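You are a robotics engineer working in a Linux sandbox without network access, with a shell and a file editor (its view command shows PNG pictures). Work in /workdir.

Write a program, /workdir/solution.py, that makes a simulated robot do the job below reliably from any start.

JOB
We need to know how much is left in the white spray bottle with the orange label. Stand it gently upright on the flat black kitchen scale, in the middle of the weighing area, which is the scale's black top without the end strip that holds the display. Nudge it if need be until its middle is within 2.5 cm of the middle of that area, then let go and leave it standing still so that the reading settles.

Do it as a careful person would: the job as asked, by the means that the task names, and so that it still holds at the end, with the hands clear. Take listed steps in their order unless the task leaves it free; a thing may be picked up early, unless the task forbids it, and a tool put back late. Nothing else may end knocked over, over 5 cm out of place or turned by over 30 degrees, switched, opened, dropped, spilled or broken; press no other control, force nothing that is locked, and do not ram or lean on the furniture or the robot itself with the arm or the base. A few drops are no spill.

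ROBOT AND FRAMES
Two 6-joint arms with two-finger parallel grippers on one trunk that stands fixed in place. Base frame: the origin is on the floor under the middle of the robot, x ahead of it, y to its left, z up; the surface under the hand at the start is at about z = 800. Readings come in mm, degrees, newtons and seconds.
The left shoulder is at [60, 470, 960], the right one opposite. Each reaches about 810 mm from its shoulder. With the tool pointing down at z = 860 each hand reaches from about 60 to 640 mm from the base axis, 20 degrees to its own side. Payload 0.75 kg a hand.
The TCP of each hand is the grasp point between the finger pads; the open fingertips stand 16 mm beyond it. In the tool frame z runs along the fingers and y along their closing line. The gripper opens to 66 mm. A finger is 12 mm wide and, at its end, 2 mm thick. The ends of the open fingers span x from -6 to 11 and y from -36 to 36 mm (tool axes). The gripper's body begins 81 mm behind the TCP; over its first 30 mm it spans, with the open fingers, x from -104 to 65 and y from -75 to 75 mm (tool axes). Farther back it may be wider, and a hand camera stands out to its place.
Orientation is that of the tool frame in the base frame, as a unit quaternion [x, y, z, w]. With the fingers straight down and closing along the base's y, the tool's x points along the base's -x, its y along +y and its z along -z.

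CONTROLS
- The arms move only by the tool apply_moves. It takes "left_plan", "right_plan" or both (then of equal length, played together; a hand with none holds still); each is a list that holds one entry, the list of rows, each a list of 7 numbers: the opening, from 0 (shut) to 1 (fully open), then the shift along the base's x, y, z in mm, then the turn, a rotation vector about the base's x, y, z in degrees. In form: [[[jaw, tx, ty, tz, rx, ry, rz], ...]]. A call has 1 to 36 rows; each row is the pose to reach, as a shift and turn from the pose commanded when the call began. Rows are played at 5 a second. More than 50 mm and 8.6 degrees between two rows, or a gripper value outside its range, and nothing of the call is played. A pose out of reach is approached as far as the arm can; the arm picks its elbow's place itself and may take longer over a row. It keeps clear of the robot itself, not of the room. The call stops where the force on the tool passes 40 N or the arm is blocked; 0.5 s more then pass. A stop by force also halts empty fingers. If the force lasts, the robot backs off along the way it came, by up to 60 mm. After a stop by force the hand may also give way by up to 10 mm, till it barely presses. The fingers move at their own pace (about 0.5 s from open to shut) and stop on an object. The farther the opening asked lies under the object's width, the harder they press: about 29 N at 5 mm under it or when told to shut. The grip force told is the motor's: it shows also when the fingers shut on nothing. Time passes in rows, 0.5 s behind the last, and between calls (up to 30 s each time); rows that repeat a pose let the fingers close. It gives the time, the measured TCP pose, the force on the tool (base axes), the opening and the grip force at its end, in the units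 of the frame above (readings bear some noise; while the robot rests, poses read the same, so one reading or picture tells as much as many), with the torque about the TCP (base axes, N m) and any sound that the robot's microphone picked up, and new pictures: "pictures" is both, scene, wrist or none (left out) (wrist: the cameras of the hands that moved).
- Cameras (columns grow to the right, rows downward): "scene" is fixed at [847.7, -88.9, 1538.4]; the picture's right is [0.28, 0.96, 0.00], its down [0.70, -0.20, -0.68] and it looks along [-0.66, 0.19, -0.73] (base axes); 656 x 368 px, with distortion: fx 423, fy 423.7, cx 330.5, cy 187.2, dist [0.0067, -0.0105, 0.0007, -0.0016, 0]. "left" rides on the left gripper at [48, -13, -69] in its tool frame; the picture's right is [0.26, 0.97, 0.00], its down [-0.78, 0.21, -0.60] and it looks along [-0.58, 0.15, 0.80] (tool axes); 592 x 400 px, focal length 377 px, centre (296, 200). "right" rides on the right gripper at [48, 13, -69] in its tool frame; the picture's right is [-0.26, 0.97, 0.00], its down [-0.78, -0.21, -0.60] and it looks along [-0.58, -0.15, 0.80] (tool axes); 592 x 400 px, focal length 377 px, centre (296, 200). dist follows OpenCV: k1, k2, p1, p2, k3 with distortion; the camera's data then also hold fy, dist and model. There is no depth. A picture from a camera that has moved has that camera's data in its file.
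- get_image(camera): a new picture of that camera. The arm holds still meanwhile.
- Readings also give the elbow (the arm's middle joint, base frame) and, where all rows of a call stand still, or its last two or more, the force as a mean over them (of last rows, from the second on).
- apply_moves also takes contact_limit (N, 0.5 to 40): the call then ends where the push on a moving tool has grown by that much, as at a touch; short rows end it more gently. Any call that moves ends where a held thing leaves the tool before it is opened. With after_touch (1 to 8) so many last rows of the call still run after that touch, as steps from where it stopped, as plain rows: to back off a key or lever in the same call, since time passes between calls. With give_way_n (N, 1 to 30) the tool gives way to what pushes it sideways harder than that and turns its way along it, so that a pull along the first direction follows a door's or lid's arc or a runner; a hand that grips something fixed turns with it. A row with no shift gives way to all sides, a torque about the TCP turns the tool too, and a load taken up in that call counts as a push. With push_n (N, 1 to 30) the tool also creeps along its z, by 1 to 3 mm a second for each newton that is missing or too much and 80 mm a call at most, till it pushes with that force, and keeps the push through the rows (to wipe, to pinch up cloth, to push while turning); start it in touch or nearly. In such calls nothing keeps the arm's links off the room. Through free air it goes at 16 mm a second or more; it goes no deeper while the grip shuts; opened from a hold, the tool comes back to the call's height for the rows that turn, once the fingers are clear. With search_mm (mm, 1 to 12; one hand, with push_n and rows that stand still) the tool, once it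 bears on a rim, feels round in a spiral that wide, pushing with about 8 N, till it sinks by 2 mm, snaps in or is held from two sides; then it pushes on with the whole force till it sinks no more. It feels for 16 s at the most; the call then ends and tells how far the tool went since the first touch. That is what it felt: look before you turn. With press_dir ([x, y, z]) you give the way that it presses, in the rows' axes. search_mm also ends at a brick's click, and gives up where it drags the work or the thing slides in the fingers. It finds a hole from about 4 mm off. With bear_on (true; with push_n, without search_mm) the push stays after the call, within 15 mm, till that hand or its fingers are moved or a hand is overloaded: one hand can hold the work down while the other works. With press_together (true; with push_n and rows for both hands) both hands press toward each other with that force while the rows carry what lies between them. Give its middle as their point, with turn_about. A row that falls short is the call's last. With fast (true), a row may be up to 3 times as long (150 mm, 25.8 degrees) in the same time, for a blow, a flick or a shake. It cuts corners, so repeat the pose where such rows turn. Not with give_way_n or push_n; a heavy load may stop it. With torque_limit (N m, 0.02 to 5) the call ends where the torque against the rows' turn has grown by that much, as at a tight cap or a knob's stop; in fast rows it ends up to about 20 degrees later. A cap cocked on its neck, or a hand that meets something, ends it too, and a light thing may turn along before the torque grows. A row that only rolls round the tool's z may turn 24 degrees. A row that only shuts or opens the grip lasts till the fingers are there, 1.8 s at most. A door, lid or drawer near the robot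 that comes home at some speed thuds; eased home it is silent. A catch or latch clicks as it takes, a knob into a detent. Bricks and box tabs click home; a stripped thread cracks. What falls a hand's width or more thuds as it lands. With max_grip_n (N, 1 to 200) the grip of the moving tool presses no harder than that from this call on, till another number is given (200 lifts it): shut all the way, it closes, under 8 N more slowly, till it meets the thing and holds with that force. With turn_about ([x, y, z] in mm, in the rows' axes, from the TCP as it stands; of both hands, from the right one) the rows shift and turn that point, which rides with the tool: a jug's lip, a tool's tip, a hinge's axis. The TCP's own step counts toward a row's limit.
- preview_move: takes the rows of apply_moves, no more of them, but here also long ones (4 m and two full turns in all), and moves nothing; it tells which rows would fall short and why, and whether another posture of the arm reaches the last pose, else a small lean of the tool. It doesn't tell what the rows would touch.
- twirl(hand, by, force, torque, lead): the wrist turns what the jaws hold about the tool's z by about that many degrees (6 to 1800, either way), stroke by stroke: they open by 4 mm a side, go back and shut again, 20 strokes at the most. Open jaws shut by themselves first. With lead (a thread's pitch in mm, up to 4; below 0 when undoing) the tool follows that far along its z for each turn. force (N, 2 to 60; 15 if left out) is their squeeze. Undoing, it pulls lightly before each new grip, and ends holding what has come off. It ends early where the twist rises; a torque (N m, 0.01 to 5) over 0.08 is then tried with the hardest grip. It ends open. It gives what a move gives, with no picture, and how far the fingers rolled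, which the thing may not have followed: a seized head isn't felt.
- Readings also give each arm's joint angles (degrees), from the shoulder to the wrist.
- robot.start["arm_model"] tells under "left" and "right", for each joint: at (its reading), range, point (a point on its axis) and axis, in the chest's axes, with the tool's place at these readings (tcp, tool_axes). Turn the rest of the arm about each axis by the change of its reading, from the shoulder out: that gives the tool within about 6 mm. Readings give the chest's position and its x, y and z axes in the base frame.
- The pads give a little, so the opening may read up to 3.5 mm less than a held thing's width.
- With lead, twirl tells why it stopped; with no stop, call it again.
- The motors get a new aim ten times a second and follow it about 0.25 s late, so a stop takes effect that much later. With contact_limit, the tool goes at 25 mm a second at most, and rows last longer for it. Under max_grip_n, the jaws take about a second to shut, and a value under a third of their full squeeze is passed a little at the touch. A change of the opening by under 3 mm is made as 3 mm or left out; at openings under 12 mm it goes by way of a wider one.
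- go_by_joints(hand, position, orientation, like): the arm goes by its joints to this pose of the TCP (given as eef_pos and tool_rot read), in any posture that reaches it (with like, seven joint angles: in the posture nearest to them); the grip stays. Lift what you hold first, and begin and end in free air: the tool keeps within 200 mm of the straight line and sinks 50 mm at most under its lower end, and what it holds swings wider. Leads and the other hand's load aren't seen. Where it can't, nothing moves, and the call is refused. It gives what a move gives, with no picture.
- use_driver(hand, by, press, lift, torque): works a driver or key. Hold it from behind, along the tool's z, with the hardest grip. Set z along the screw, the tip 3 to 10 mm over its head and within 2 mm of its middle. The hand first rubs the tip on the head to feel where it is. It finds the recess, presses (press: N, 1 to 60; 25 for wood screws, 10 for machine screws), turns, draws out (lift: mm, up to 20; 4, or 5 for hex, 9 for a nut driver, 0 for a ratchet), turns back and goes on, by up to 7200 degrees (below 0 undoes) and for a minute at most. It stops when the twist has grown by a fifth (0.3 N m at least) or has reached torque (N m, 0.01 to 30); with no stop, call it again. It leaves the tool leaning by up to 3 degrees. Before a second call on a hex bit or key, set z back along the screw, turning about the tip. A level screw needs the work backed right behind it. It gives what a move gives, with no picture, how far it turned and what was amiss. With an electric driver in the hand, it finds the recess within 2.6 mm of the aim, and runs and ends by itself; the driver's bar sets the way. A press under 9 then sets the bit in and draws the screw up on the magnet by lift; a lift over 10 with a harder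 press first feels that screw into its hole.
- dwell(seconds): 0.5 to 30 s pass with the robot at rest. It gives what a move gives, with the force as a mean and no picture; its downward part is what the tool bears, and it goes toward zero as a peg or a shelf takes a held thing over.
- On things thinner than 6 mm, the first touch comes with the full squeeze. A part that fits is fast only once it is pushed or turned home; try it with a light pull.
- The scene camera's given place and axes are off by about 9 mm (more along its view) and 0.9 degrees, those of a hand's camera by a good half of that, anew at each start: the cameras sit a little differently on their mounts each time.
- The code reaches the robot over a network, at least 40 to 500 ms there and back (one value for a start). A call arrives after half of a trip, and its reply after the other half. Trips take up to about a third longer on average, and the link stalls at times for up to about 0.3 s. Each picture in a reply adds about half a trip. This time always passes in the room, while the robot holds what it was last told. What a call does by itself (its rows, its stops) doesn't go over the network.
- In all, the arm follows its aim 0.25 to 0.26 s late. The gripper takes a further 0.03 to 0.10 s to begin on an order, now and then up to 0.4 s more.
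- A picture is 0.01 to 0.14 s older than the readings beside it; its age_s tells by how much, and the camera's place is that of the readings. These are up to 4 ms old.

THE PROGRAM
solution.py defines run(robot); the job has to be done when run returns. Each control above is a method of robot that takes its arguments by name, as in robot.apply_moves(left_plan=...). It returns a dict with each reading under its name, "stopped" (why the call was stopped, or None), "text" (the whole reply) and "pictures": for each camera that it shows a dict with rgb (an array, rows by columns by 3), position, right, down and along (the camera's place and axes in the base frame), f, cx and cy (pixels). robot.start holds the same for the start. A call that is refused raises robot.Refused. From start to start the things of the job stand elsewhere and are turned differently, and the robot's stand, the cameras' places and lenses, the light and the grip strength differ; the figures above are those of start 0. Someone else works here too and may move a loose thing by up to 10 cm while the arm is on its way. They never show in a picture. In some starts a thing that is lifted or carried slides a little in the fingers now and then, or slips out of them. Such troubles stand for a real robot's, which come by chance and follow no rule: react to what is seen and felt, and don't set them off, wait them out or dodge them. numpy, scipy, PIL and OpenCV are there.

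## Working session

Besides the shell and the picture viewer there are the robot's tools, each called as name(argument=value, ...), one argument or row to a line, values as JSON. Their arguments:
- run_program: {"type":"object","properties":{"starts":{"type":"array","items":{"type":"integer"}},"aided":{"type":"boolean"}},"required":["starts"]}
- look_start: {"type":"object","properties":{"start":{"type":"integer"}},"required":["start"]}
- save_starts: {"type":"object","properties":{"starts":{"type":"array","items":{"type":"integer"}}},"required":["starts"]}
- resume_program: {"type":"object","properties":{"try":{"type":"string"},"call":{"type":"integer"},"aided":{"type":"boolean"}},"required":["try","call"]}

Start 0 reads:
time_s: 0.0
left_eef_pos: [316.0, 159.7, 1036.6]
left_tool_rot: [0.001, 1.0, 0.004, -0.004]
left_force: [0.0, -0.3, -0.4]
left_ft_torque: [0.0, 0.01, 0.0]
left_opening: 66.0
left_grasp_force: 0.1
left_joint angles: [50.4, 8.8, 0.0, 83.3, 0.1, 88.6, 50.3]
left_elbow: [126.9, 389.0, 1247.1]
right_eef_pos: [348.8, -62.1, 1034.9]
right_tool_rot: [-0.002, 1.0, -0.005, -0.003]
right_force: [-0.1, 0.4, 0.2]
right_ft_torque: [-0.02, 0.02, -0.04]
right_opening: 66.0
right_grasp_force: 0.1
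right_joint angles: [54.7, 31.2, 0.0, 49.5, 0.0, 100.1, 54.5]
right_elbow: [179.2, -302.0, 1186.1]
chest position: [-0.1, 0.1, 960.0]
chest axes: [[1.0, 0.0, 0.0], [0.0, 1.0, 0.0], [0.0, 0.0, 1.0]]
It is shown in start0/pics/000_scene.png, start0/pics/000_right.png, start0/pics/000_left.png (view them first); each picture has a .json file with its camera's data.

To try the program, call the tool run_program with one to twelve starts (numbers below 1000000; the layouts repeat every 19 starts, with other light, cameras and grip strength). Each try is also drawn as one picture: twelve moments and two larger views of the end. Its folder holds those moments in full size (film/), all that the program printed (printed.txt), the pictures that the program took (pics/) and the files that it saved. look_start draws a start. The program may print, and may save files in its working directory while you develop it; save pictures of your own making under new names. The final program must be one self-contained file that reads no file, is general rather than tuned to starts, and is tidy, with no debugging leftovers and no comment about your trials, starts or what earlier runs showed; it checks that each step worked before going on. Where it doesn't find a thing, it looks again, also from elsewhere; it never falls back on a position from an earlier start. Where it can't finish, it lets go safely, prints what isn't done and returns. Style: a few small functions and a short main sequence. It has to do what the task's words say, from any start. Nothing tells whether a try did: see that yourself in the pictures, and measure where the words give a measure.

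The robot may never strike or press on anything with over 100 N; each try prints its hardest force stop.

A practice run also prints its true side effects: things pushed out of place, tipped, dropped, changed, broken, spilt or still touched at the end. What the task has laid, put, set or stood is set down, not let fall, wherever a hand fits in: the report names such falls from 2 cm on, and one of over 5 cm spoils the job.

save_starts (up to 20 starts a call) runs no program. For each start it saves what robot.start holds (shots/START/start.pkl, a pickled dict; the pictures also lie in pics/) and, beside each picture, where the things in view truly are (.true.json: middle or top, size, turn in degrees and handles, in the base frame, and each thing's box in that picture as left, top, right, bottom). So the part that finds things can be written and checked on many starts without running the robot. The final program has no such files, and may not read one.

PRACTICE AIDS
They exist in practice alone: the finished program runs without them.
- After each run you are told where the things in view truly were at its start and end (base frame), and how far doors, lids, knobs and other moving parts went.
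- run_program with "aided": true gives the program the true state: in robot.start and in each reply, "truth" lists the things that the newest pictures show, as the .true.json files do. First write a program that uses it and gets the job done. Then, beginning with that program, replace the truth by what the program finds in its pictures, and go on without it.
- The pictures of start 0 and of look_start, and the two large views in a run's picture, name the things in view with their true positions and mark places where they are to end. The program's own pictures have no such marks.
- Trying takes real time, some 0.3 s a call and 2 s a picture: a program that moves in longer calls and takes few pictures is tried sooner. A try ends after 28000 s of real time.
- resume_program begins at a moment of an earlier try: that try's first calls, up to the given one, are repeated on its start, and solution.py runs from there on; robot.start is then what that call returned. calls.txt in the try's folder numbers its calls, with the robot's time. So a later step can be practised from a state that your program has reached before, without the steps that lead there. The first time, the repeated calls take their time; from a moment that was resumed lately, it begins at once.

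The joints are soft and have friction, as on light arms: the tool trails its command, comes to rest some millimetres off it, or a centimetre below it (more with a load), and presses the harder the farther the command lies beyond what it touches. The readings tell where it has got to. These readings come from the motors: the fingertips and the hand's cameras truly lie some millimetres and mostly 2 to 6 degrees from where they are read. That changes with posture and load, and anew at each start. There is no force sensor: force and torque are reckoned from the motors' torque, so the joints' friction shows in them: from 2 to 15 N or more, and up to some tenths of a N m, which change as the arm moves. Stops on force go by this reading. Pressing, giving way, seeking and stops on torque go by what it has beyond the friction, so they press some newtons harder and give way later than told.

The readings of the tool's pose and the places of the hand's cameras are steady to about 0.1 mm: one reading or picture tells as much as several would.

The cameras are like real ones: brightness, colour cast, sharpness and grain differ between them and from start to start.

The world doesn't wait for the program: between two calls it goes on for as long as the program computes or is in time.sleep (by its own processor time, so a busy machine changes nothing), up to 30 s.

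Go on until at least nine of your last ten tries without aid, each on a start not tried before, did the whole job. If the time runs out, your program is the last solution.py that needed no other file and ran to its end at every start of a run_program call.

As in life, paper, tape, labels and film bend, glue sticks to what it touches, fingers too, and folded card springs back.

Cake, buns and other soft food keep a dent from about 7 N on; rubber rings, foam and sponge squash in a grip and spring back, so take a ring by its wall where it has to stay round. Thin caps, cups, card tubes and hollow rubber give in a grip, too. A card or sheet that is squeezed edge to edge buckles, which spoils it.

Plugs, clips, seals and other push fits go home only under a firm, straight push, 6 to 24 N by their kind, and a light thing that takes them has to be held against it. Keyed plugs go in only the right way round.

```bash
cd /workdir; ls -laR . | head -50; cat start0/pics/*.json
```

```text
.:
total 16
drwxr-xr-x  4 agent agent 4096 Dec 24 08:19 .
drwxr-xr-x 22 root  root  4096 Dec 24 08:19 ..
drwxr-xr-x  2 agent agent 4096 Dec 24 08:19 pics
drwxr-xr-x  3 agent agent 4096 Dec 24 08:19 start0

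./pics:
total 8
drwxr-xr-x 2 agent agent 4096 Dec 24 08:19 .
drwxr-xr-x 4 agent agent 4096 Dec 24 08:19 ..

./start0:
total 12
drwxr-xr-x 3 agent agent 4096 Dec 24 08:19 .
drwxr-xr-x 4 agent agent 4096 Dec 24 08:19 ..
drwxr-xr-x 2 agent agent 4096 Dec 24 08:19 pics

./start0/pics:
total 968
drwxr-xr-x 2 agent agent   4096 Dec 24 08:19 .
drwxr-xr-x 3 agent agent   4096 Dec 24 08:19 ..
-rw-r--r-- 1 agent agent    195 Jan  1  1970 000_left.json
-rw-r--r-- 1 agent agent 315007 Jan  1  1970 000_left.png
-rw-r--r-- 1 agent agent    197 Jan  1  1970 000_right.json
-rw-r--r-- 1 agent agent 318557 Jan  1  1970 000_right.png
-rw-r--r-- 1 agent agent    272 Jan  1  1970 000_scene.json
-rw-r--r-- 1 agent agent 332183 Jan  1  1970 000_scene.png
{"position": [268.9, 147.2, 1105.3], "right": [-0.2553, 0.9668, 0.0114], "down": [0.7811, 0.1992, 0.5918], "along": [0.5699, 0.1599, -0.806], "f": 376.6, "cx": 296.0, "cy": 200.0, "age_s": 0.019}{"position": [300.9, -48.0, 1104.6], "right": [0.2523, 0.9676, -0.0107], "down": [0.7808, -0.1971, 0.5929], "along": [0.5715, -0.158, -0.8052], "f": 376.6, "cx": 296.0, "cy": 200.0, "age_s": 0.036}{"position": [847.7, -88.9, 1538.4], "right": [0.2784, 0.9605, 0.0], "down": [0.7019, -0.2034, -0.6826], "along": [-0.6556, 0.19, -0.7308], "f": 423.0, "cx": 330.5, "cy": 187.2, "fy": 423.7, "dist": [0.0067, -0.0105, 0.0007, -0.0016, 0], "model": "radial", "age_s": 0.043}
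```

View /workdir/start0/pics/000_scene.png

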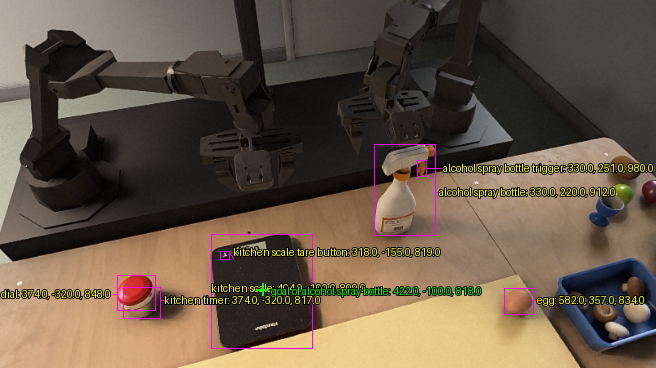

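View /workdir/start0/pics/000_right.png

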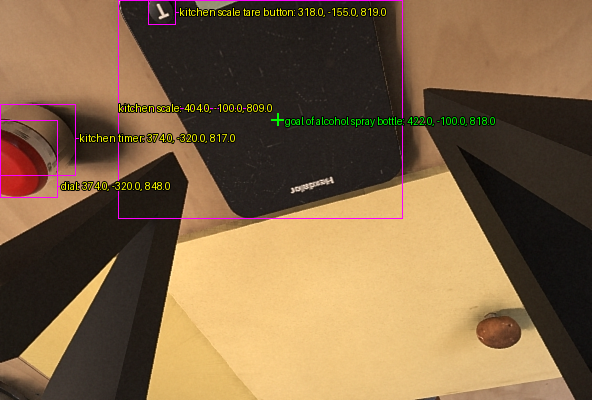

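View /workdir/start0/pics/000_left.png

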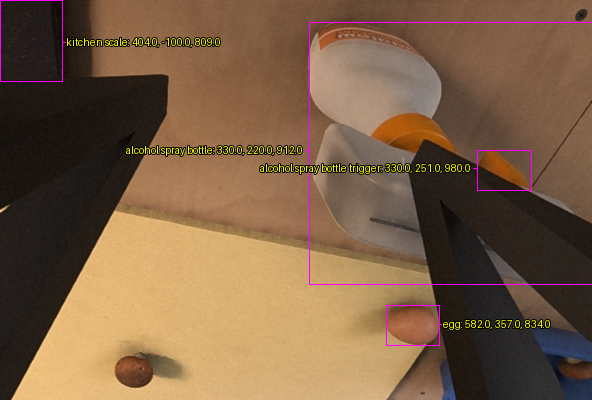

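save_starts(
  starts=[0,1,2,3,4,5,6,7,8,9,10,11,12,13,14,15,16,17,18],
)

```text
shots/0: start.pkl, pics/000_scene.true.json, pics/000_right.true.json, pics/000_left.true.json
shots/1: start.pkl, pics/000_scene.true.json, pics/000_right.true.json, pics/000_left.true.json
shots/2: start.pkl, pics/000_scene.true.json, pics/000_right.true.json, pics/000_left.true.json
shots/3: start.pkl, pics/000_scene.true.json, pics/000_right.true.json, pics/000_left.true.json
shots/4: start.pkl, pics/000_scene.true.json, pics/000_right.true.json, pics/000_left.true.json
shots/5: start.pkl, pics/000_scene.true.json, pics/000_right.true.json, pics/000_left.true.json
shots/6: start.pkl, pics/000_scene.true.json, pics/000_right.true.json, pics/000_left.true.json
shots/7: start.pkl, pics/000_scene.true.json, pics/000_right.true.json, pics/000_left.true.json
shots/8: start.pkl, pics/000_scene.true.json, pics/000_right.true.json, pics/000_left.true.json
shots/9: start.pkl, pics/000_scene.true.json, pics/000_right.true.json, pics/000_left.true.json
shots/10: start.pkl, pics/000_scene.true.json, pics/000_right.true.json, pics/000_left.true.json
shots/11: start.pkl, pics/000_scene.true.json, pics/000_right.true.json, pics/000_left.true.json
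shots/12: start.pkl, pics/000_scene.true.json, pics/000_right.true.json, pics/000_left.true.json
shots/13: start.pkl, pics/000_scene.true.json, pics/000_right.true.json, pics/000_left.true.json
shots/14: start.pkl, pics/000_scene.true.json, pics/000_right.true.json, pics/000_left.true.json
shots/15: start.pkl, pics/000_scene.true.json, pics/000_right.true.json, pics/000_left.true.json
shots/16: start.pkl, pics/000_scene.true.json, pics/000_right.true.json, pics/000_left.true.json
shots/17: start.pkl, pics/000_scene.true.json, pics/000_right.true.json, pics/000_left.true.json
shots/18: start.pkl, pics/000_scene.true.json, pics/000_right.true.json, pics/000_left.true.json
```

```bash
cd /workdir; ls shots/0 shots/0/pics; cat shots/0/pics/000_scene.true.json; echo; python3 -c "
import pickle
s=pickle.load(open('shots/0/start.pkl','rb'))
for k,v in s.items():
    if k=='pictures':
        for c,p in v.items(): print(c,{a:(b.shape if a=='rgb' else b) for a,b in p.items()})
    else: print(k,v)
"; nproc; free -g; python3 -V; pip list 2>/dev/null
```

```text
shots/0:
pics
start.pkl

shots/0/pics:
000_left.json
000_left.png
000_left.true.json
000_right.json
000_right.png
000_right.true.json
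000_scene.json
000_scene.png
000_scene.true.json
{"time_s": 0.0, "things": [{"name": "alcohol spray bottle", "centre": [330.0, 220.0, 912.0], "size": [99.0, 52.0, 225.0], "yaw": -90.0, "tilt": 0, "foot_top_z": [800.0, 1025.0], "box": [374, 144, 435, 235]}, {"name": "kitchen scale pan", "top": [422.0, -100.0, 818.0], "size": [146.0, 140.0], "yaw": -90.0}, {"name": "alcohol spray bottle trigger", "centre": [330.0, 251.0, 980.0], "handles": [[330.0, 258.0, 975.0]], "moves": "turns", "axis": [-1.0, 0.0, 0.0], "pivot": [330.0, 247.0, 1003.0], "now": -0.0, "shut_open": [0.0, 20.0], "box": [417, 160, 426, 176]}, {"name": "kitchen scale", "centre": [404.0, -100.0, 809.0], "size": [170.0, 220.0, 18.0], "yaw": -90.0, "tilt": 0, "foot_top_z": [800.0, 818.0], "box": [211, 234, 312, 348]}, {"name": "kitchen scale tare button", "centre": [318.0, -155.0, 819.0], "handles": [[318.0, -155.0, 821.0]], "moves": "slides", "axis": [0.0, 0.0, -1.0], "now": -0.0, "shut_open": [0.0, 2.0], "box": [220, 251, 229, 259]}, {"name": "dial", "centre": [374.0, -320.0, 848.0], "moves": "turns", "axis": [0.0, 0.0, -1.0], "pivot": [374.0, -320.0, 839.0], "now": 0.0, "shut_open": [0.0, 355.0], "box": [117, 275, 155, 310]}, {"name": "kitchen timer", "centre": [374.0, -320.0, 817.0], "size": [62.0, 62.0, 34.0], "yaw": -90.0, "tilt": 0, "foot_top_z": [800.0, 834.0], "box": [123, 287, 160, 318]}, {"name": "egg", "centre": [582.0, 357.0, 834.0], "size": [43.0, 43.0, 57.0], "yaw": -167.0, "tilt": 94, "foot_top_z": [803.0, 864.0], "box": [504, 288, 533, 314]}]}
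stopped None
text time_s: 0.0
left_eef_pos: [316.0, 159.7, 1036.6]
left_tool_rot: [0.001, 1.0, 0.004, -0.004]
left_force: [0.0, -0.3, -0.4]
left_ft_torque: [0.0, 0.01, 0.0]
left_opening: 66.0
left_grasp_force: 0.1
left_joint angles: [50.4, 8.8, 0.0, 83.3, 0.1, 88.6, 50.3]
left_elbow: [126.9, 389.0, 1247.1]
right_eef_pos: [348.8, -62.1, 1034.9]
right_tool_rot: [-0.002, 1.0, -0.005, -0.003]
right_force: [-0.1, 0.4, 0.2]
right_ft_torque: [-0.02, 0.02, -0.04]
right_opening: 66.0
right_grasp_force: 0.1
right_joint angles: [54.7, 31.2, 0.0, 49.5, 0.0, 100.1, 54.5]
right_elbow: [179.2, -302.0, 1186.1]
chest position: [-0.1, 0.1, 960.0]
chest axes: [[1.0, 0.0, 0.0], [0.0, 1.0, 0.0], [0.0, 0.0, 1.0]]
time_s 0.0
left_eef_pos [316.0, 159.7, 1036.6]
left_tool_rot [0.001, 1.0, 0.004, -0.004]
left_force [0.0, -0.3, -0.4]
left_ft_torque [0.0, 0.01, 0.0]
left_opening 66.0
left_grasp_force 0.1
left_joint angles [50.4, 8.8, 0.0, 83.3, 0.1, 88.6, 50.3]
left_elbow [126.9, 389.0, 1247.1]
right_eef_pos [348.8, -62.1, 1034.9]
right_tool_rot [-0.002, 1.0, -0.005, -0.003]
right_force [-0.1, 0.4, 0.2]
right_ft_torque [-0.02, 0.02, -0.04]
right_opening 66.0
right_grasp_force 0.1
right_joint angles [54.7, 31.2, 0.0, 49.5, 0.0, 100.1, 54.5]
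right_elbow [179.2, -302.0, 1186.1]
chest position [-0.1, 0.1, 960.0]
chest axes [[1.0, 0.0, 0.0], [0.0, 1.0, 0.0], [0.0, 0.0, 1.0]]
scene {'position': array([ 847.7,  -88.9, 1538.4]), 'right': array([0.2784, 0.9605, 0.    ]), 'down': array([ 0.7019, -0.2034, -0.6826]), 'along': array([-0.6556,  0.19  , -0.7308]), 'f': 423.0, 'cx': 330.5, 'cy': 187.2, 'fy': 423.7, 'dist': array([ 0.0067, -0.0105,  0.0007, -0.0016,  0.    ]), 'model': 'radial', 'age_s': 0.043, 'rgb': (368, 656, 3)}
right {'position': array([ 300.9,  -48. , 1104.6]), 'right': array([ 0.2523,  0.9676, -0.0107]), 'down': array([ 0.7808, -0.1971,  0.5929]), 'along': array([ 0.5715, -0.158 , -0.8052]), 'f': 376.6, 'cx': 296.0, 'cy': 200.0, 'age_s': 0.036, 'rgb': (400, 592, 3)}
left {'position': array([ 268.9,  147.2, 1105.3]), 'right': array([-0.2553,  0.9668,  0.0114]), 'down': array([0.7811, 0.1992, 0.5918]), 'along': array([ 0.5699,  0.1599, -0.806 ]), 'f': 376.6, 'cx': 296.0, 'cy': 200.0, 'age_s': 0.019, 'rgb': (400, 592, 3)}
arm_model {'left': {'at': [50.44, 8.84, 0.0, 83.28, 0.11, 88.58, 50.31], 'range': [[-175.0, 175.0], [-104.0, 70.0], [0.0, 0.0], [2.0, 178.0], [-175.0, 175.0], [-105.0, 126.0], [-175.0, 175.0]], 'point': [[60.0, 470.0, -48.0], [60.0, 470.0, 0.0], [60.0, 470.0, 0.0], [126.8, 389.1, 287.3], [254.1, 235.0, 279.9], [317.8, 158.0, 276.2], [316.8, 158.8, 171.5]], 'axis': [[0.0, 0.0, -1.0], [0.771, 0.6369, 0.0], [0.0, 0.0, 0.0], [0.771, 0.6369, 0.0], [-0.6364, 0.7705, 0.0369], [0.7709, 0.6369, -0.0019], [0.0092, -0.0082, 0.9999]], 'slides': [False, False, False, False, False, False, False], 'tcp': [316.0, 159.6, 76.5], 'tool_axes': [[-1.0, 0.0015, 0.0085], [0.0015, 1.0, 0.0081], [-0.0084, 0.0082, -0.9999]]}, 'right': {'at': [54.71, 31.15, 0.0, 49.53, 0.02, 100.07, 54.5], 'range': [[-175.0, 175.0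], [-104.0, 70.0], [0.0, 0.0], [2.0, 178.0], [-175.0, 175.0], [-105.0, 126.0], [-175.0, 175.0]], 'point': [[60.0, -470.0, -48.1], [60.0, -470.0, 0.0], [60.0, -470.0, 0.0], [179.1, -301.7, 225.9], [293.1, -140.6, 258.3], [350.1, -60.1, 274.5], [349.3, -61.2, 169.8]], 'axis': [[0.0, 0.0, 1.0], [-0.8162, 0.5777, 0.0], [0.0, 0.0, 0.0], [-0.8162, 0.5777, 0.0], [0.5701, 0.8055, 0.1619], [-0.8162, 0.5777, 0.0003], [-0.0078, -0.0106, -0.9999]], 'slides': [False, False, False, False, False, False, False], 'tcp': [348.7, -62.2, 74.8], 'tool_axes': [[-1.0, -0.0029, 0.007], [-0.0029, 0.9999, -0.0105], [-0.007, -0.0106, -0.9999]]}}
2
               total        used        free      shared  buff/cache   available
Mem:               3           0           3           0           0           3
Swap:              0           0           0
Python 3.13.15
```

```bash
cd /workdir; mkdir -p dev; python3 -c "
import pickle,cv2,numpy as np
ims=[]
for i in range(19):
    s=pickle.load(open(f'shots/{i}/start.pkl','rb'))
    im=s['pictures']['scene']['rgb'][:,:,::-1].copy()
    print(im.shape)
    cv2.putText(im,str(i),(5,25),0,0.9,(0,255,0),2)
    ims.append(im)
ims+= [ims[0]*0]*5
for k in range(4):
    a=ims[k*6:k*6+6]
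    cv2.imwrite(f'dev/m{k}.png',np.vstack([np.hstack(a[j*2:j*2+2]) for j in range(3)]))
"
```

```text
(368, 656, 3)
(368, 656, 3)
(368, 656, 3)
(368, 656, 3)
(368, 656, 3)
(368, 656, 3)
(368, 656, 3)
(368, 656, 3)
(368, 656, 3)
(368, 656, 3)
(368, 656, 3)
(368, 656, 3)
(368, 656, 3)
(368, 656, 3)
(368, 656, 3)
(368, 656, 3)
(368, 656, 3)
(368, 656, 3)
(368, 656, 3)
```

View /workdir/dev/m0.png

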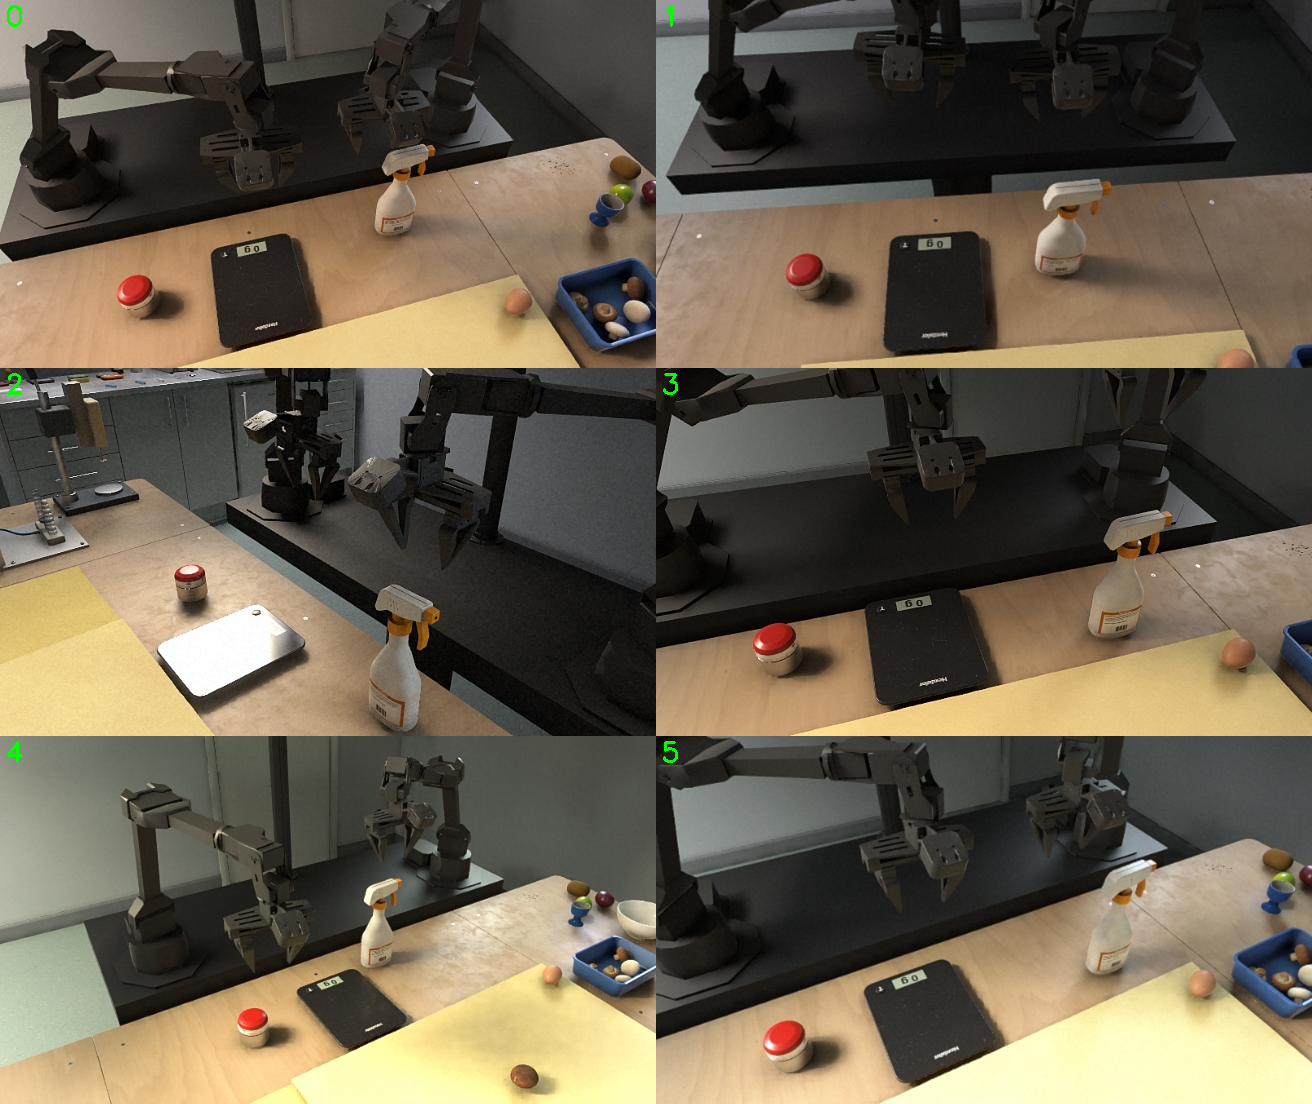

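View /workdir/dev/m1.png

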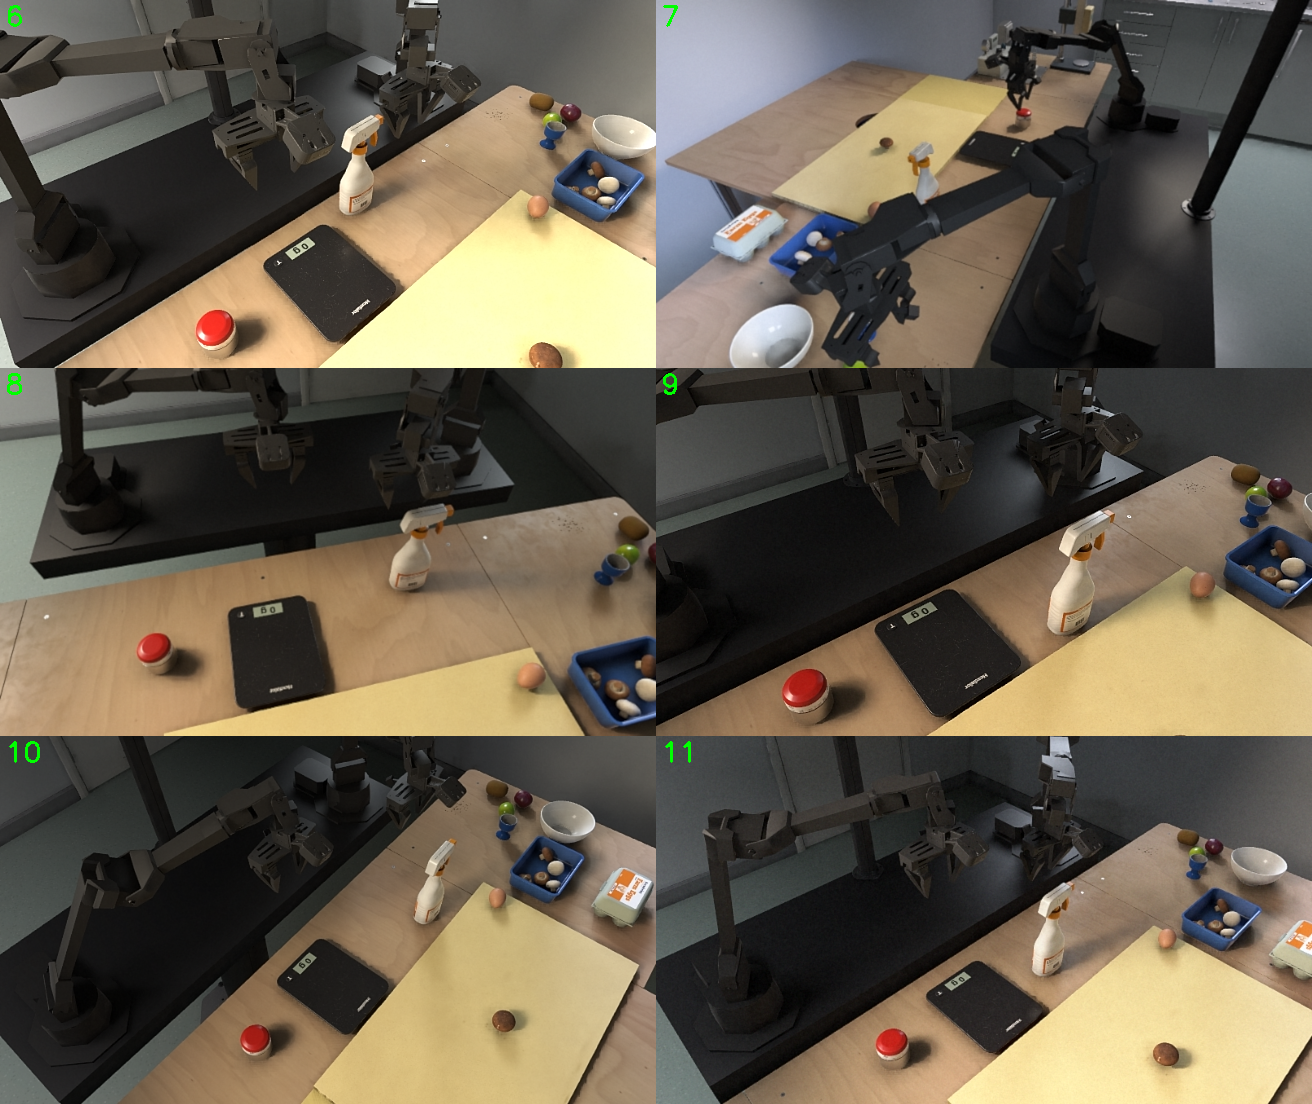

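View /workdir/dev/m2.png

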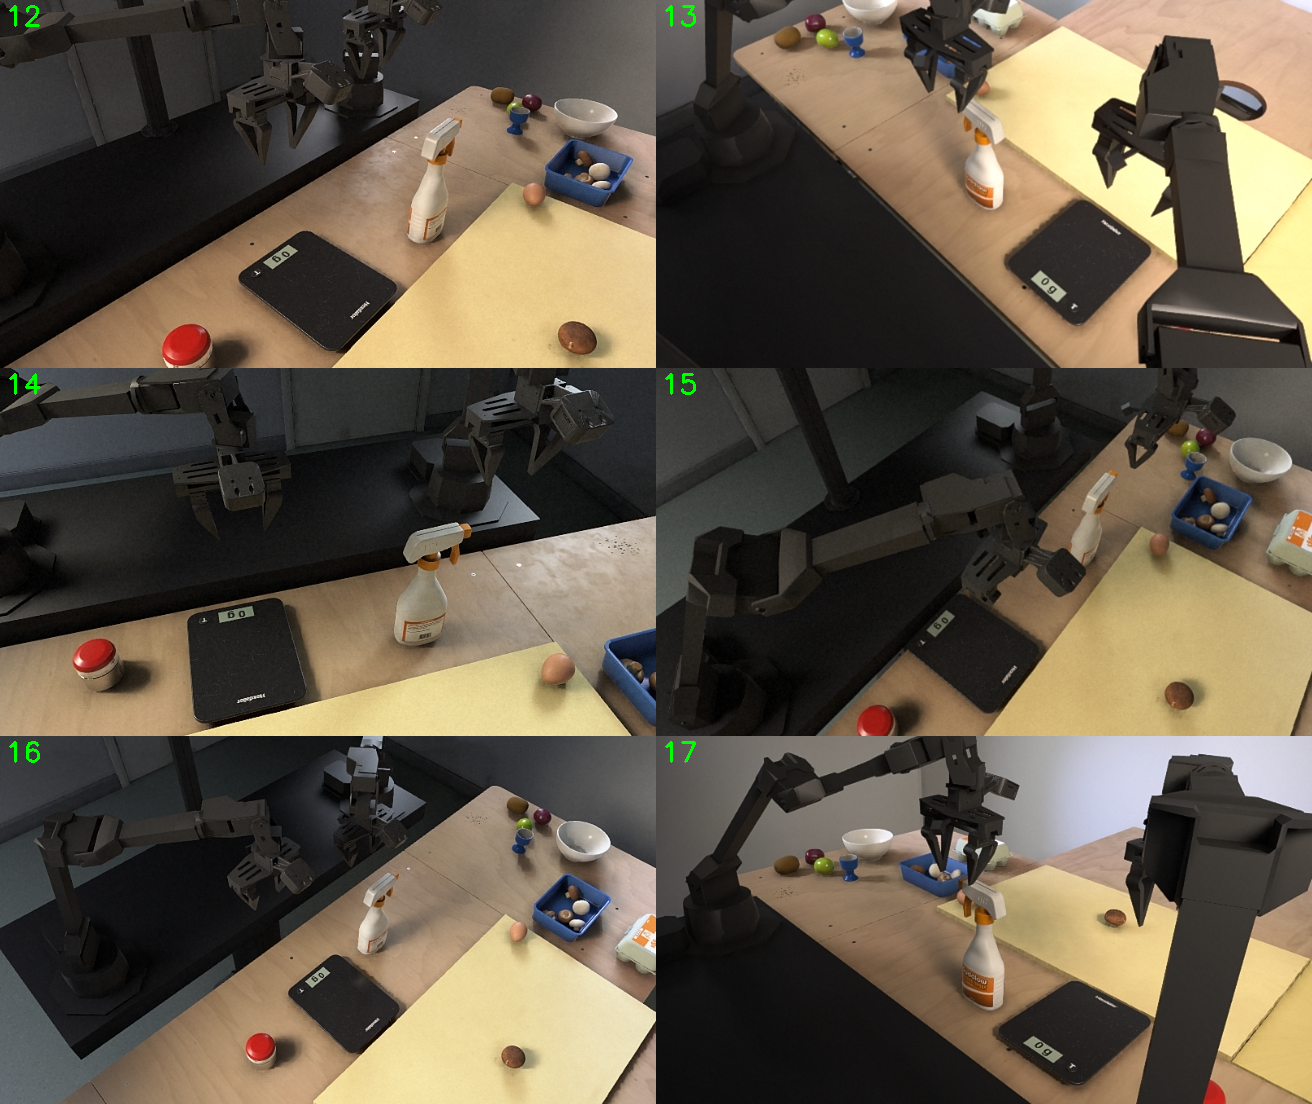

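```bash
cd /workdir; python3 -c "
import pickle,json,numpy as np
import cv2,scipy
print(cv2.__version__,scipy.__version__,np.__version__)
for i in range(19):
    s=pickle.load(open(f'shots/{i}/start.pkl','rb'))
    t=json.load(open(f'shots/{i}/pics/000_scene.true.json'))['things']
    print(i,s['left_eef_pos'],s['right_eef_pos'],s['scene']['position'],s['scene']['f'],s['chest position'], s['arm_model']['left']['point'][1])
    for x in t:
        print('    ',x['name'],x.get('centre',x.get('top')),x.get('size'),x.get('yaw'),x.get('foot_top_z'))
"
```

```text
4.12.0 1.16.1 2.3.5Traceback (most recent call last):
  File "<string>", line 8, in <module>
    print(i,s['left_eef_pos'],s['right_eef_pos'],s['scene']['position'],s['scene']['f'],s['chest position'], s['arm_model']['left']['point'][1])
                                                 ~^^^^^^^^^
KeyError: 'scene'
```

```bash
cd /workdir; python3 -c "
import pickle,json,numpy as np
for i in range(19):
    s=pickle.load(open(f'shots/{i}/start.pkl','rb'))
    t=json.load(open(f'shots/{i}/pics/000_scene.true.json'))['things']
    p=s['pictures']['scene']
    print(i,s['left_eef_pos'],s['right_eef_pos'],p['position'],p['f'],s['pictures']['left']['f'],s['chest position'], s['arm_model']['left']['point'][1], s['left_tool_rot'])
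    print('    ',' | '.join(f\"{x['name'][-6:]} {x.get('centre',x.get('top'))} {x.get('yaw')} {x.get('foot_top_z','')}\".replace('.0','') for x in t if x['name'] in ('alcohol spray bottle','kitchen scale pan','kitchen timer')))
"
```

```text
0 [316.0, 159.7, 1036.6] [348.8, -62.1, 1034.9] [ 847.7  -88.9 1538.4] 423.0 376.6 [-0.1, 0.1, 960.0] [60.0, 470.0, 0.0] [0.001, 1.0, 0.004, -0.004]
     bottle [330, 220, 912] -90 [800, 1025] | le pan [422, -100, 818] -90  |  timer [374, -320, 817] -90 [800, 834]
1 [313.7, 164.3, 1076.7] [286.3, -47.6, 1096.5] [ 860.3   26.4 1564.1] 465.8 376.6 [-0.0, 0.1, 960.0] [60.0, 470.0, 0.0] [0.002, 1.0, 0.004, -0.003]
     bottle [426, 182, 912] -90 [800, 1025] | le pan [480, -50, 818] -90  |  timer [432, -270, 817] -90 [800, 834]
2 [340.1, 244.1, 1086.6] [279.3, -77.2, 1065.8] [ 786.9  607.4 1392.1] 498.4 376.6 [-0.2, -0.0, 960.1] [60.0, 470.0, 0.0] [0.0, 1.0, 0.002, -0.005]
     bottle [358, 243, 912] -90 [800, 1025] | le pan [492, -50, 818] -90  |  timer [444, -270, 817] -90 [800, 834]
3 [315.6, 275.9, 1160.0] [289.4, -18.2, 1035.2] [ 863.1  -95.  1410.7] 493.0 376.6 [-0.1, -0.0, 960.0] [60.0, 470.0, 0.0] [0.001, 1.0, 0.004, -0.003]
     bottle [364, 275, 912] -90 [800, 1025] | le pan [334, -50, 818] -90  |  timer [286, -270, 817] -90 [800, 834]
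4 [286.3, 49.0, 1091.2] [453.1, -349.5, 1036.5] [1105.3 -630.3 1539.8] 498.4 376.6 [-0.1, -0.1, 959.8] [60.0, 470.0, 0.0] [0.0, 1.0, 0.006, -0.003]
     bottle [294, 16, 912] -90 [800, 1025] | le pan [431, -150, 818] -90  |  timer [383, -370, 817] -90 [800, 834]
5 [315.3, 160.9, 1036.8] [337.0, -106.2, 1036.1] [ 862.5 -255.5 1454.9] 444.5 376.6 [0.0, 0.2, 959.9] [60.0, 470.0, 0.0] [0.0, 1.0, 0.004, -0.004]
     bottle [407, 235, 912] -90 [800, 1025] | le pan [388, -134, 818] -90  |  timer [340, -354, 817] -90 [800, 834]
6 [327.5, 135.1, 1035.3] [311.9, -167.8, 1077.3] [ 711.6 -394.9 1475.5] 400.9 376.6 [-0.1, 0.1, 959.9] [60.0, 470.0, 0.0] [0.001, 1.0, 0.006, -0.004]
     bottle [258, 73, 912] -90 [800, 1025] | le pan [388, -116, 818] -90  |  timer [340, -336, 817] -90 [800, 834]
7 [282.0, 757.1, 1029.7] [350.0, -54.1, 1034.8] [  25.   971.2 1571.3] 385.0 376.6 [0.0, 0.0, 959.9] [60.0, 470.0, 0.0] [-0.001, 1.0, -0.01, -0.008]
     bottle [517, 273, 912] -90 [800, 1025] | le pan [475, -100, 818] -90  |  timer [427, -320, 817] -90 [800, 834]
8 [370.1, 195.1, 1035.5] [285.2, -51.0, 1059.8] [ 906.   -82.3 1574.8] 415.5 376.6 [0.1, 0.1, 960.0] [60.0, 470.0, 0.0] [0.0, 1.0, 0.004, -0.005]
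     bottle [395, 228, 912] -90 [800, 1025] | le pan [515, -100, 818] -90  |  timer [467, -320, 817] -90 [800, 834]
9 [316.9, 158.7, 1036.3] [275.8, -89.3, 1057.8] [ 758.2 -334.6 1428.7] 454.3 376.6 [-0.3, 0.1, 960.1] [60.0, 470.0, 0.0] [0.001, 1.0, 0.004, -0.004]
     bottle [411, 121, 912] -90 [800, 1025] | le pan [353, -100, 818] -90  |  timer [305, -320, 817] -90 [800, 834]
10 [374.3, 287.4, 1070.3] [287.5, -37.2, 1077.9] [ 785.4 -499.8 1831.8] 498.4 376.6 [0.2, 0.2, 960.0] [60.0, 470.0, 0.0] [0.001, 1.0, 0.003, -0.003]
     bottle [473, 285, 912] -90 [800, 1025] | le pan [438, -47, 818] -90  |  timer [390, -267, 817] -90 [800, 834]
11 [327.1, 135.3, 1035.8] [268.5, -110.3, 1093.3] [ 898.9 -600.  1664.7] 498.4 376.6 [0.0, 0.2, 959.8] [60.0, 470.0, 0.0] [0.0, 1.0, 0.006, -0.003]
     bottle [385, 116, 912] -90 [800, 1025] | le pan [388, -89, 818] -90  |  timer [340, -309, 817] -90 [800, 834]
12 [302.7, 184.0, 1076.0] [342.4, -90.7, 1035.5] [ 779.5 -473.7 1363.7] 445.8 376.6 [0.3, 0.1, 959.9] [60.0, 470.0, 0.0] [0.001, 1.0, 0.004, -0.003]
     bottle [482, 152, 912] -90 [800, 1025] | le pan [443, -100, 818] -90  |  timer [395, -320, 817] -90 [800, 834]
13 [285.3, 56.1, 1095.7] [340.5, -242.9, 1082.8] [ -75.  -401.2 1572.4] 498.4 376.6 [0.0, -0.0, 959.9] [60.0, 470.0, 0.0] [0.0, 1.0, 0.006, -0.003]
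     bottle [349, 53, 912] -90 [800, 1025] | le pan [388, -183, 818] -90  |  timer [340, -403, 817] -90 [800, 834]
14 [371.3, 345.9, 1108.0] [289.0, -23.8, 1034.7] [ 870.7  -44.5 1462. ] 488.7 376.6 [-0.0, -0.0, 959.9] [60.0, 470.0, 0.0] [0.001, 1.0, 0.003, -0.003]
     bottle [369, 253, 912] -90 [800, 1025] | le pan [357, -50, 818] -90  |  timer [309, -270, 817] -90 [800, 834]
15 [388.1, 328.6, 1067.4] [348.3, -63.5, 1035.2] [ 551.8 -358.3 1571.5] 414.8 376.6 [-0.1, 0.1, 960.2] [60.0, 470.0, 0.0] [0.0, 1.0, 0.004, -0.005]
     bottle [353, 250, 912] -90 [800, 1025] | le pan [325, -100, 818] -90  |  timer [277, -320, 817] -90 [800, 834]
16 [336.7, 110.8, 1036.1] [317.3, -157.4, 1085.1] [ 881.2 -550.  1820.6] 498.4 376.6 [-0.0, -0.0, 959.9] [60.0, 470.0, 0.0] [0.0, 1.0, 0.004, -0.003]
     bottle [420, 85, 912] -90 [800, 1025] | le pan [509, -100, 818] -90  |  timer [461, -320, 817] -90 [800, 834]
17 [290.3, 6.0, 1054.5] [399.0, -296.8, 1037.1] [-208.2 -554.4 1360.6] 498.4 376.6 [-0.1, 0.1, 960.0] [60.0, 470.0, 0.0] [0.0, 1.0, 0.007, -0.003]
     bottle [321, -19, 912] -90 [800, 1025] | le pan [388, -199, 818] -90  |  timer [340, -419, 817] -90 [800, 834]
18 [309.1, 282.7, 1145.5] [289.7, -5.1, 1034.1] [ 626.1 -309.5 1555.5] 412.3 376.6 [0.2, 0.0, 959.9] [60.0, 470.0, 0.0] [0.0, 1.0, 0.003, -0.004]
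     bottle [344, 281, 912] -90 [800, 1025] | le pan [388, -44, 818] -90  |  timer [340, -264, 817] -90 [800, 834]
```

```bash
cd /workdir; python3 -c "
import pickle,cv2,json,numpy as np
ims=[]
for i in [1,2,3,9,12,14,17,13]:
    s=pickle.load(open(f'shots/{i}/start.pkl','rb'))
    t=json.load(open(f'shots/{i}/pics/000_scene.true.json'))['things']
    b=[x for x in t if x['name']=='alcohol spray bottle'][0]['box']
    im=cv2.copyMakeBorder(s['pictures']['scene']['rgb'][:,:,::-1].copy(),100,100,100,100,0)
    cx,cy=(b[0]+b[2])//2+100,(b[1]+b[3])//2+100
    ims.append(cv2.resize(im[cy-80:cy+80,cx-50:cx+50],None,fx=3.5,fy=3.5,interpolation=cv2.INTER_CUBIC))
cv2.imwrite('dev/b.png',np.vstack([np.hstack(ims[:4]),np.hstack(ims[4:])]))
"
```

```text
(no output)
```

View /workdir/dev/b.png

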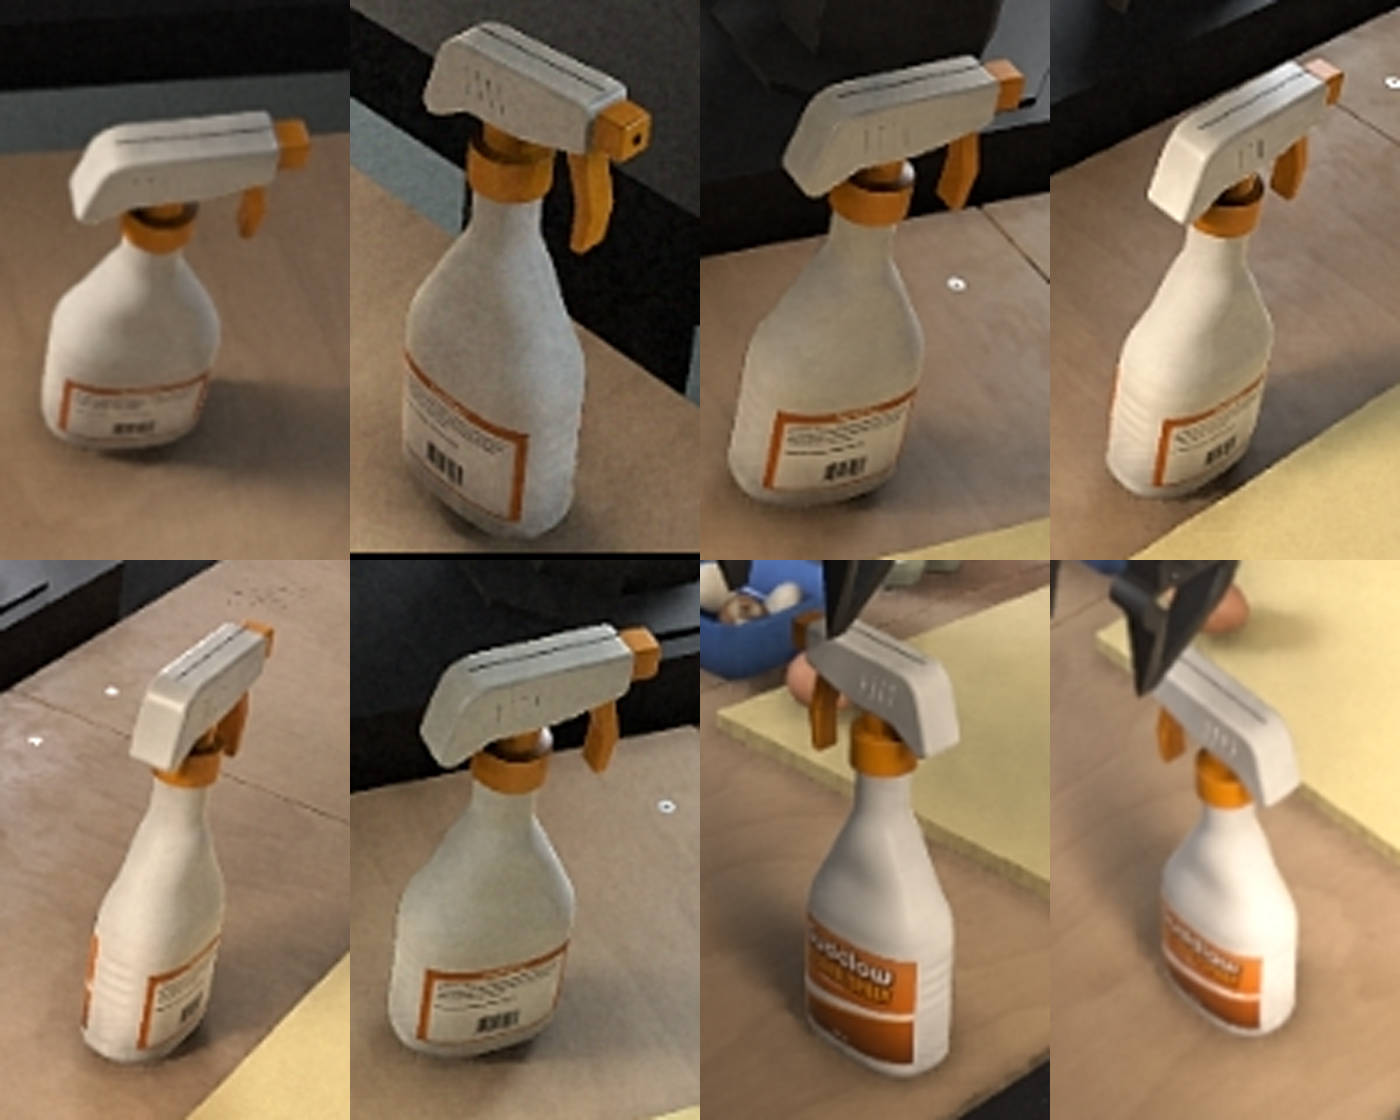

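save_starts(
  starts=[19,20,21,22,23,24,25,26,27,28,29,30,31,32,33,34,35,36,37,38],
)

```text
shots/19: start.pkl, pics/000_scene.true.json, pics/000_right.true.json, pics/000_left.true.json
shots/20: start.pkl, pics/000_scene.true.json, pics/000_right.true.json, pics/000_left.true.json
shots/21: start.pkl, pics/000_scene.true.json, pics/000_right.true.json, pics/000_left.true.json
shots/22: start.pkl, pics/000_scene.true.json, pics/000_right.true.json, pics/000_left.true.json
shots/23: start.pkl, pics/000_scene.true.json, pics/000_right.true.json, pics/000_left.true.json
shots/24: start.pkl, pics/000_scene.true.json, pics/000_right.true.json, pics/000_left.true.json
shots/25: start.pkl, pics/000_scene.true.json, pics/000_right.true.json, pics/000_left.true.json
shots/26: start.pkl, pics/000_scene.true.json, pics/000_right.true.json, pics/000_left.true.json
shots/27: start.pkl, pics/000_scene.true.json, pics/000_right.true.json, pics/000_left.true.json
shots/28: start.pkl, pics/000_scene.true.json, pics/000_right.true.json, pics/000_left.true.json
shots/29: start.pkl, pics/000_scene.true.json, pics/000_right.true.json, pics/000_left.true.json
shots/30: start.pkl, pics/000_scene.true.json, pics/000_right.true.json, pics/000_left.true.json
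shots/31: start.pkl, pics/000_scene.true.json, pics/000_right.true.json, pics/000_left.true.json
shots/32: start.pkl, pics/000_scene.true.json, pics/000_right.true.json, pics/000_left.true.json
shots/33: start.pkl, pics/000_scene.true.json, pics/000_right.true.json, pics/000_left.true.json
shots/34: start.pkl, pics/000_scene.true.json, pics/000_right.true.json, pics/000_left.true.json
shots/35: start.pkl, pics/000_scene.true.json, pics/000_right.true.json, pics/000_left.true.json
shots/36: start.pkl, pics/000_scene.true.json, pics/000_right.true.json, pics/000_left.true.json
shots/37: start.pkl, pics/000_scene.true.json, pics/000_right.true.json, pics/000_left.true.json
shots/38: start.pkl, pics/000_scene.true.json, pics/000_right.true.json, pics/000_left.true.json
```

```bash
cd /workdir; python3 -c "
import pickle,json,numpy as np,cv2
ims=[]
for i in range(19,39):
    s=pickle.load(open(f'shots/{i}/start.pkl','rb'))
    t=json.load(open(f'shots/{i}/pics/000_scene.true.json'))['things']
    p=s['pictures']['scene']
    print(i,s['left_eef_pos'],s['right_eef_pos'],p['position'],p['f'],' | '.join(f\"{x['name'][-6:]} {x.get('centre',x.get('top'))} {x.get('yaw')}\".replace('.0','') for x in t if x['name'] in ('alcohol spray bottle','kitchen scale pan')))
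    im=cv2.resize(p['rgb'][:,:,::-1],None,fx=.6,fy=.6,interpolation=cv2.INTER_AREA)
    cv2.putText(im,str(i),(5,25),0,0.9,(0,255,0),2)
    ims.append(im)
cv2.imwrite('dev/m0.png',np.vstack([np.hstack(ims[j*4:j*4+4]) for j in range(5)]))
"
```

```text
19 [282.7, 213.5, 1153.6] [284.6, -57.0, 1082.9] [ 712.1 -858.8 1542.3] 498.4 bottle [330, 220, 912] -90 | le pan [422, -100, 818] -90
20 [363.1, 207.8, 1037.3] [285.4, -50.6, 1061.5] [ 645.1  605.5 1427.4] 498.4 bottle [426, 182, 912] -90 | le pan [480, -50, 818] -90
21 [355.9, 271.3, 1098.9] [279.7, -75.5, 1093.3] [ 879.3  -80.1 1554.9] 409.5 bottle [358, 243, 912] -90 | le pan [492, -50, 818] -90
22 [398.2, 390.0, 1084.2] [349.7, -56.8, 1034.9] [-201.5  359.3 1602.8] 498.4 bottle [364, 275, 912] -90 | le pan [334, -50, 818] -90
23 [283.6, 61.3, 1067.6] [301.5, -186.8, 1086.6] [ 925.7   87.6 1358.1] 498.4 bottle [294, 16, 912] -90 | le pan [431, -150, 818] -90
24 [297.9, 192.0, 1125.4] [269.5, -106.3, 1081.0] [ 669.4 -237.3 1630.4] 416.4 bottle [407, 235, 912] -90 | le pan [388, -134, 818] -90
25 [273.1, 98.1, 1097.6] [315.0, -162.1, 1104.9] [ 734.4  224.3 1518.2] 498.4 bottle [258, 73, 912] -90 | le pan [388, -116, 818] -90
26 [286.0, 209.2, 1133.9] [349.3, -58.4, 1035.1] [ -24.1  464.6 1540.5] 498.4 bottle [517, 273, 912] -90 | le pan [475, -100, 818] -90
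27 [316.5, 159.5, 1072.9] [344.6, -80.2, 1035.6] [ 563.3  722.7 1389.9] 498.4 bottle [395, 228, 912] -90 | le pan [515, -100, 818] -90
28 [333.7, 118.9, 1035.2] [272.7, -98.9, 1092.9] [ 613.7 -381.4 1520.2] 445.2 bottle [411, 121, 912] -90 | le pan [353, -100, 818] -90
29 [321.7, 268.1, 1065.7] [351.0, -44.5, 1034.5] [ 650.9 -351.8 1537.3] 416.0 bottle [473, 285, 912] -90 | le pan [438, -47, 818] -90
30 [320.7, 149.9, 1036.1] [275.8, -90.7, 1086.6] [ 349.6 -616.7 1384.5] 466.5 bottle [385, 116, 912] -90 | le pan [388, -89, 818] -90
31 [314.4, 729.5, 1024.5] [319.2, -153.1, 1036.6] [  97.4  821.4 1731.8] 339.7 bottle [482, 152, 912] -90 | le pan [443, -100, 818] -90
32 [281.7, 71.2, 1061.2] [302.1, -184.5, 1081.2] [-261.8 -447.2 1358. ] 498.4 bottle [349, 53, 912] -90 | le pan [388, -183, 818] -90
33 [288.8, 205.6, 1112.9] [349.7, -54.5, 1034.5] [ 674.7 -285.7 1519.5] 432.1 bottle [369, 253, 912] -90 | le pan [357, -50, 818] -90
34 [297.4, 193.1, 1116.8] [279.9, -77.9, 1098.7] [ 831.4 -169.9 1429.4] 472.3 bottle [353, 250, 912] -90 | le pan [325, -100, 818] -90
35 [325.5, 139.7, 1058.7] [260.5, -127.8, 1087.2] [ 978.5 -117.  1435.9] 440.2 bottle [420, 85, 912] -90 | le pan [509, -100, 818] -90
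36 [290.4, -1.2, 1033.9] [287.5, -207.1, 1147.1] [ 833.8  121.2 1425. ] 498.4 bottle [321, -19, 912] -90 | le pan [388, -199, 818] -90
37 [270.9, 228.6, 1164.5] [289.4, -18.0, 1064.4] [ 794.  -184.4 1493.8] 430.8 bottle [344, 281, 912] -90 | le pan [388, -44, 818] -90
38 [374.9, 244.8, 1036.5] [345.7, -76.0, 1034.8] [ 609.1 -596.6 1881.9] 498.4 bottle [330, 220, 912] -90 | le pan [422, -100, 818] -90
```

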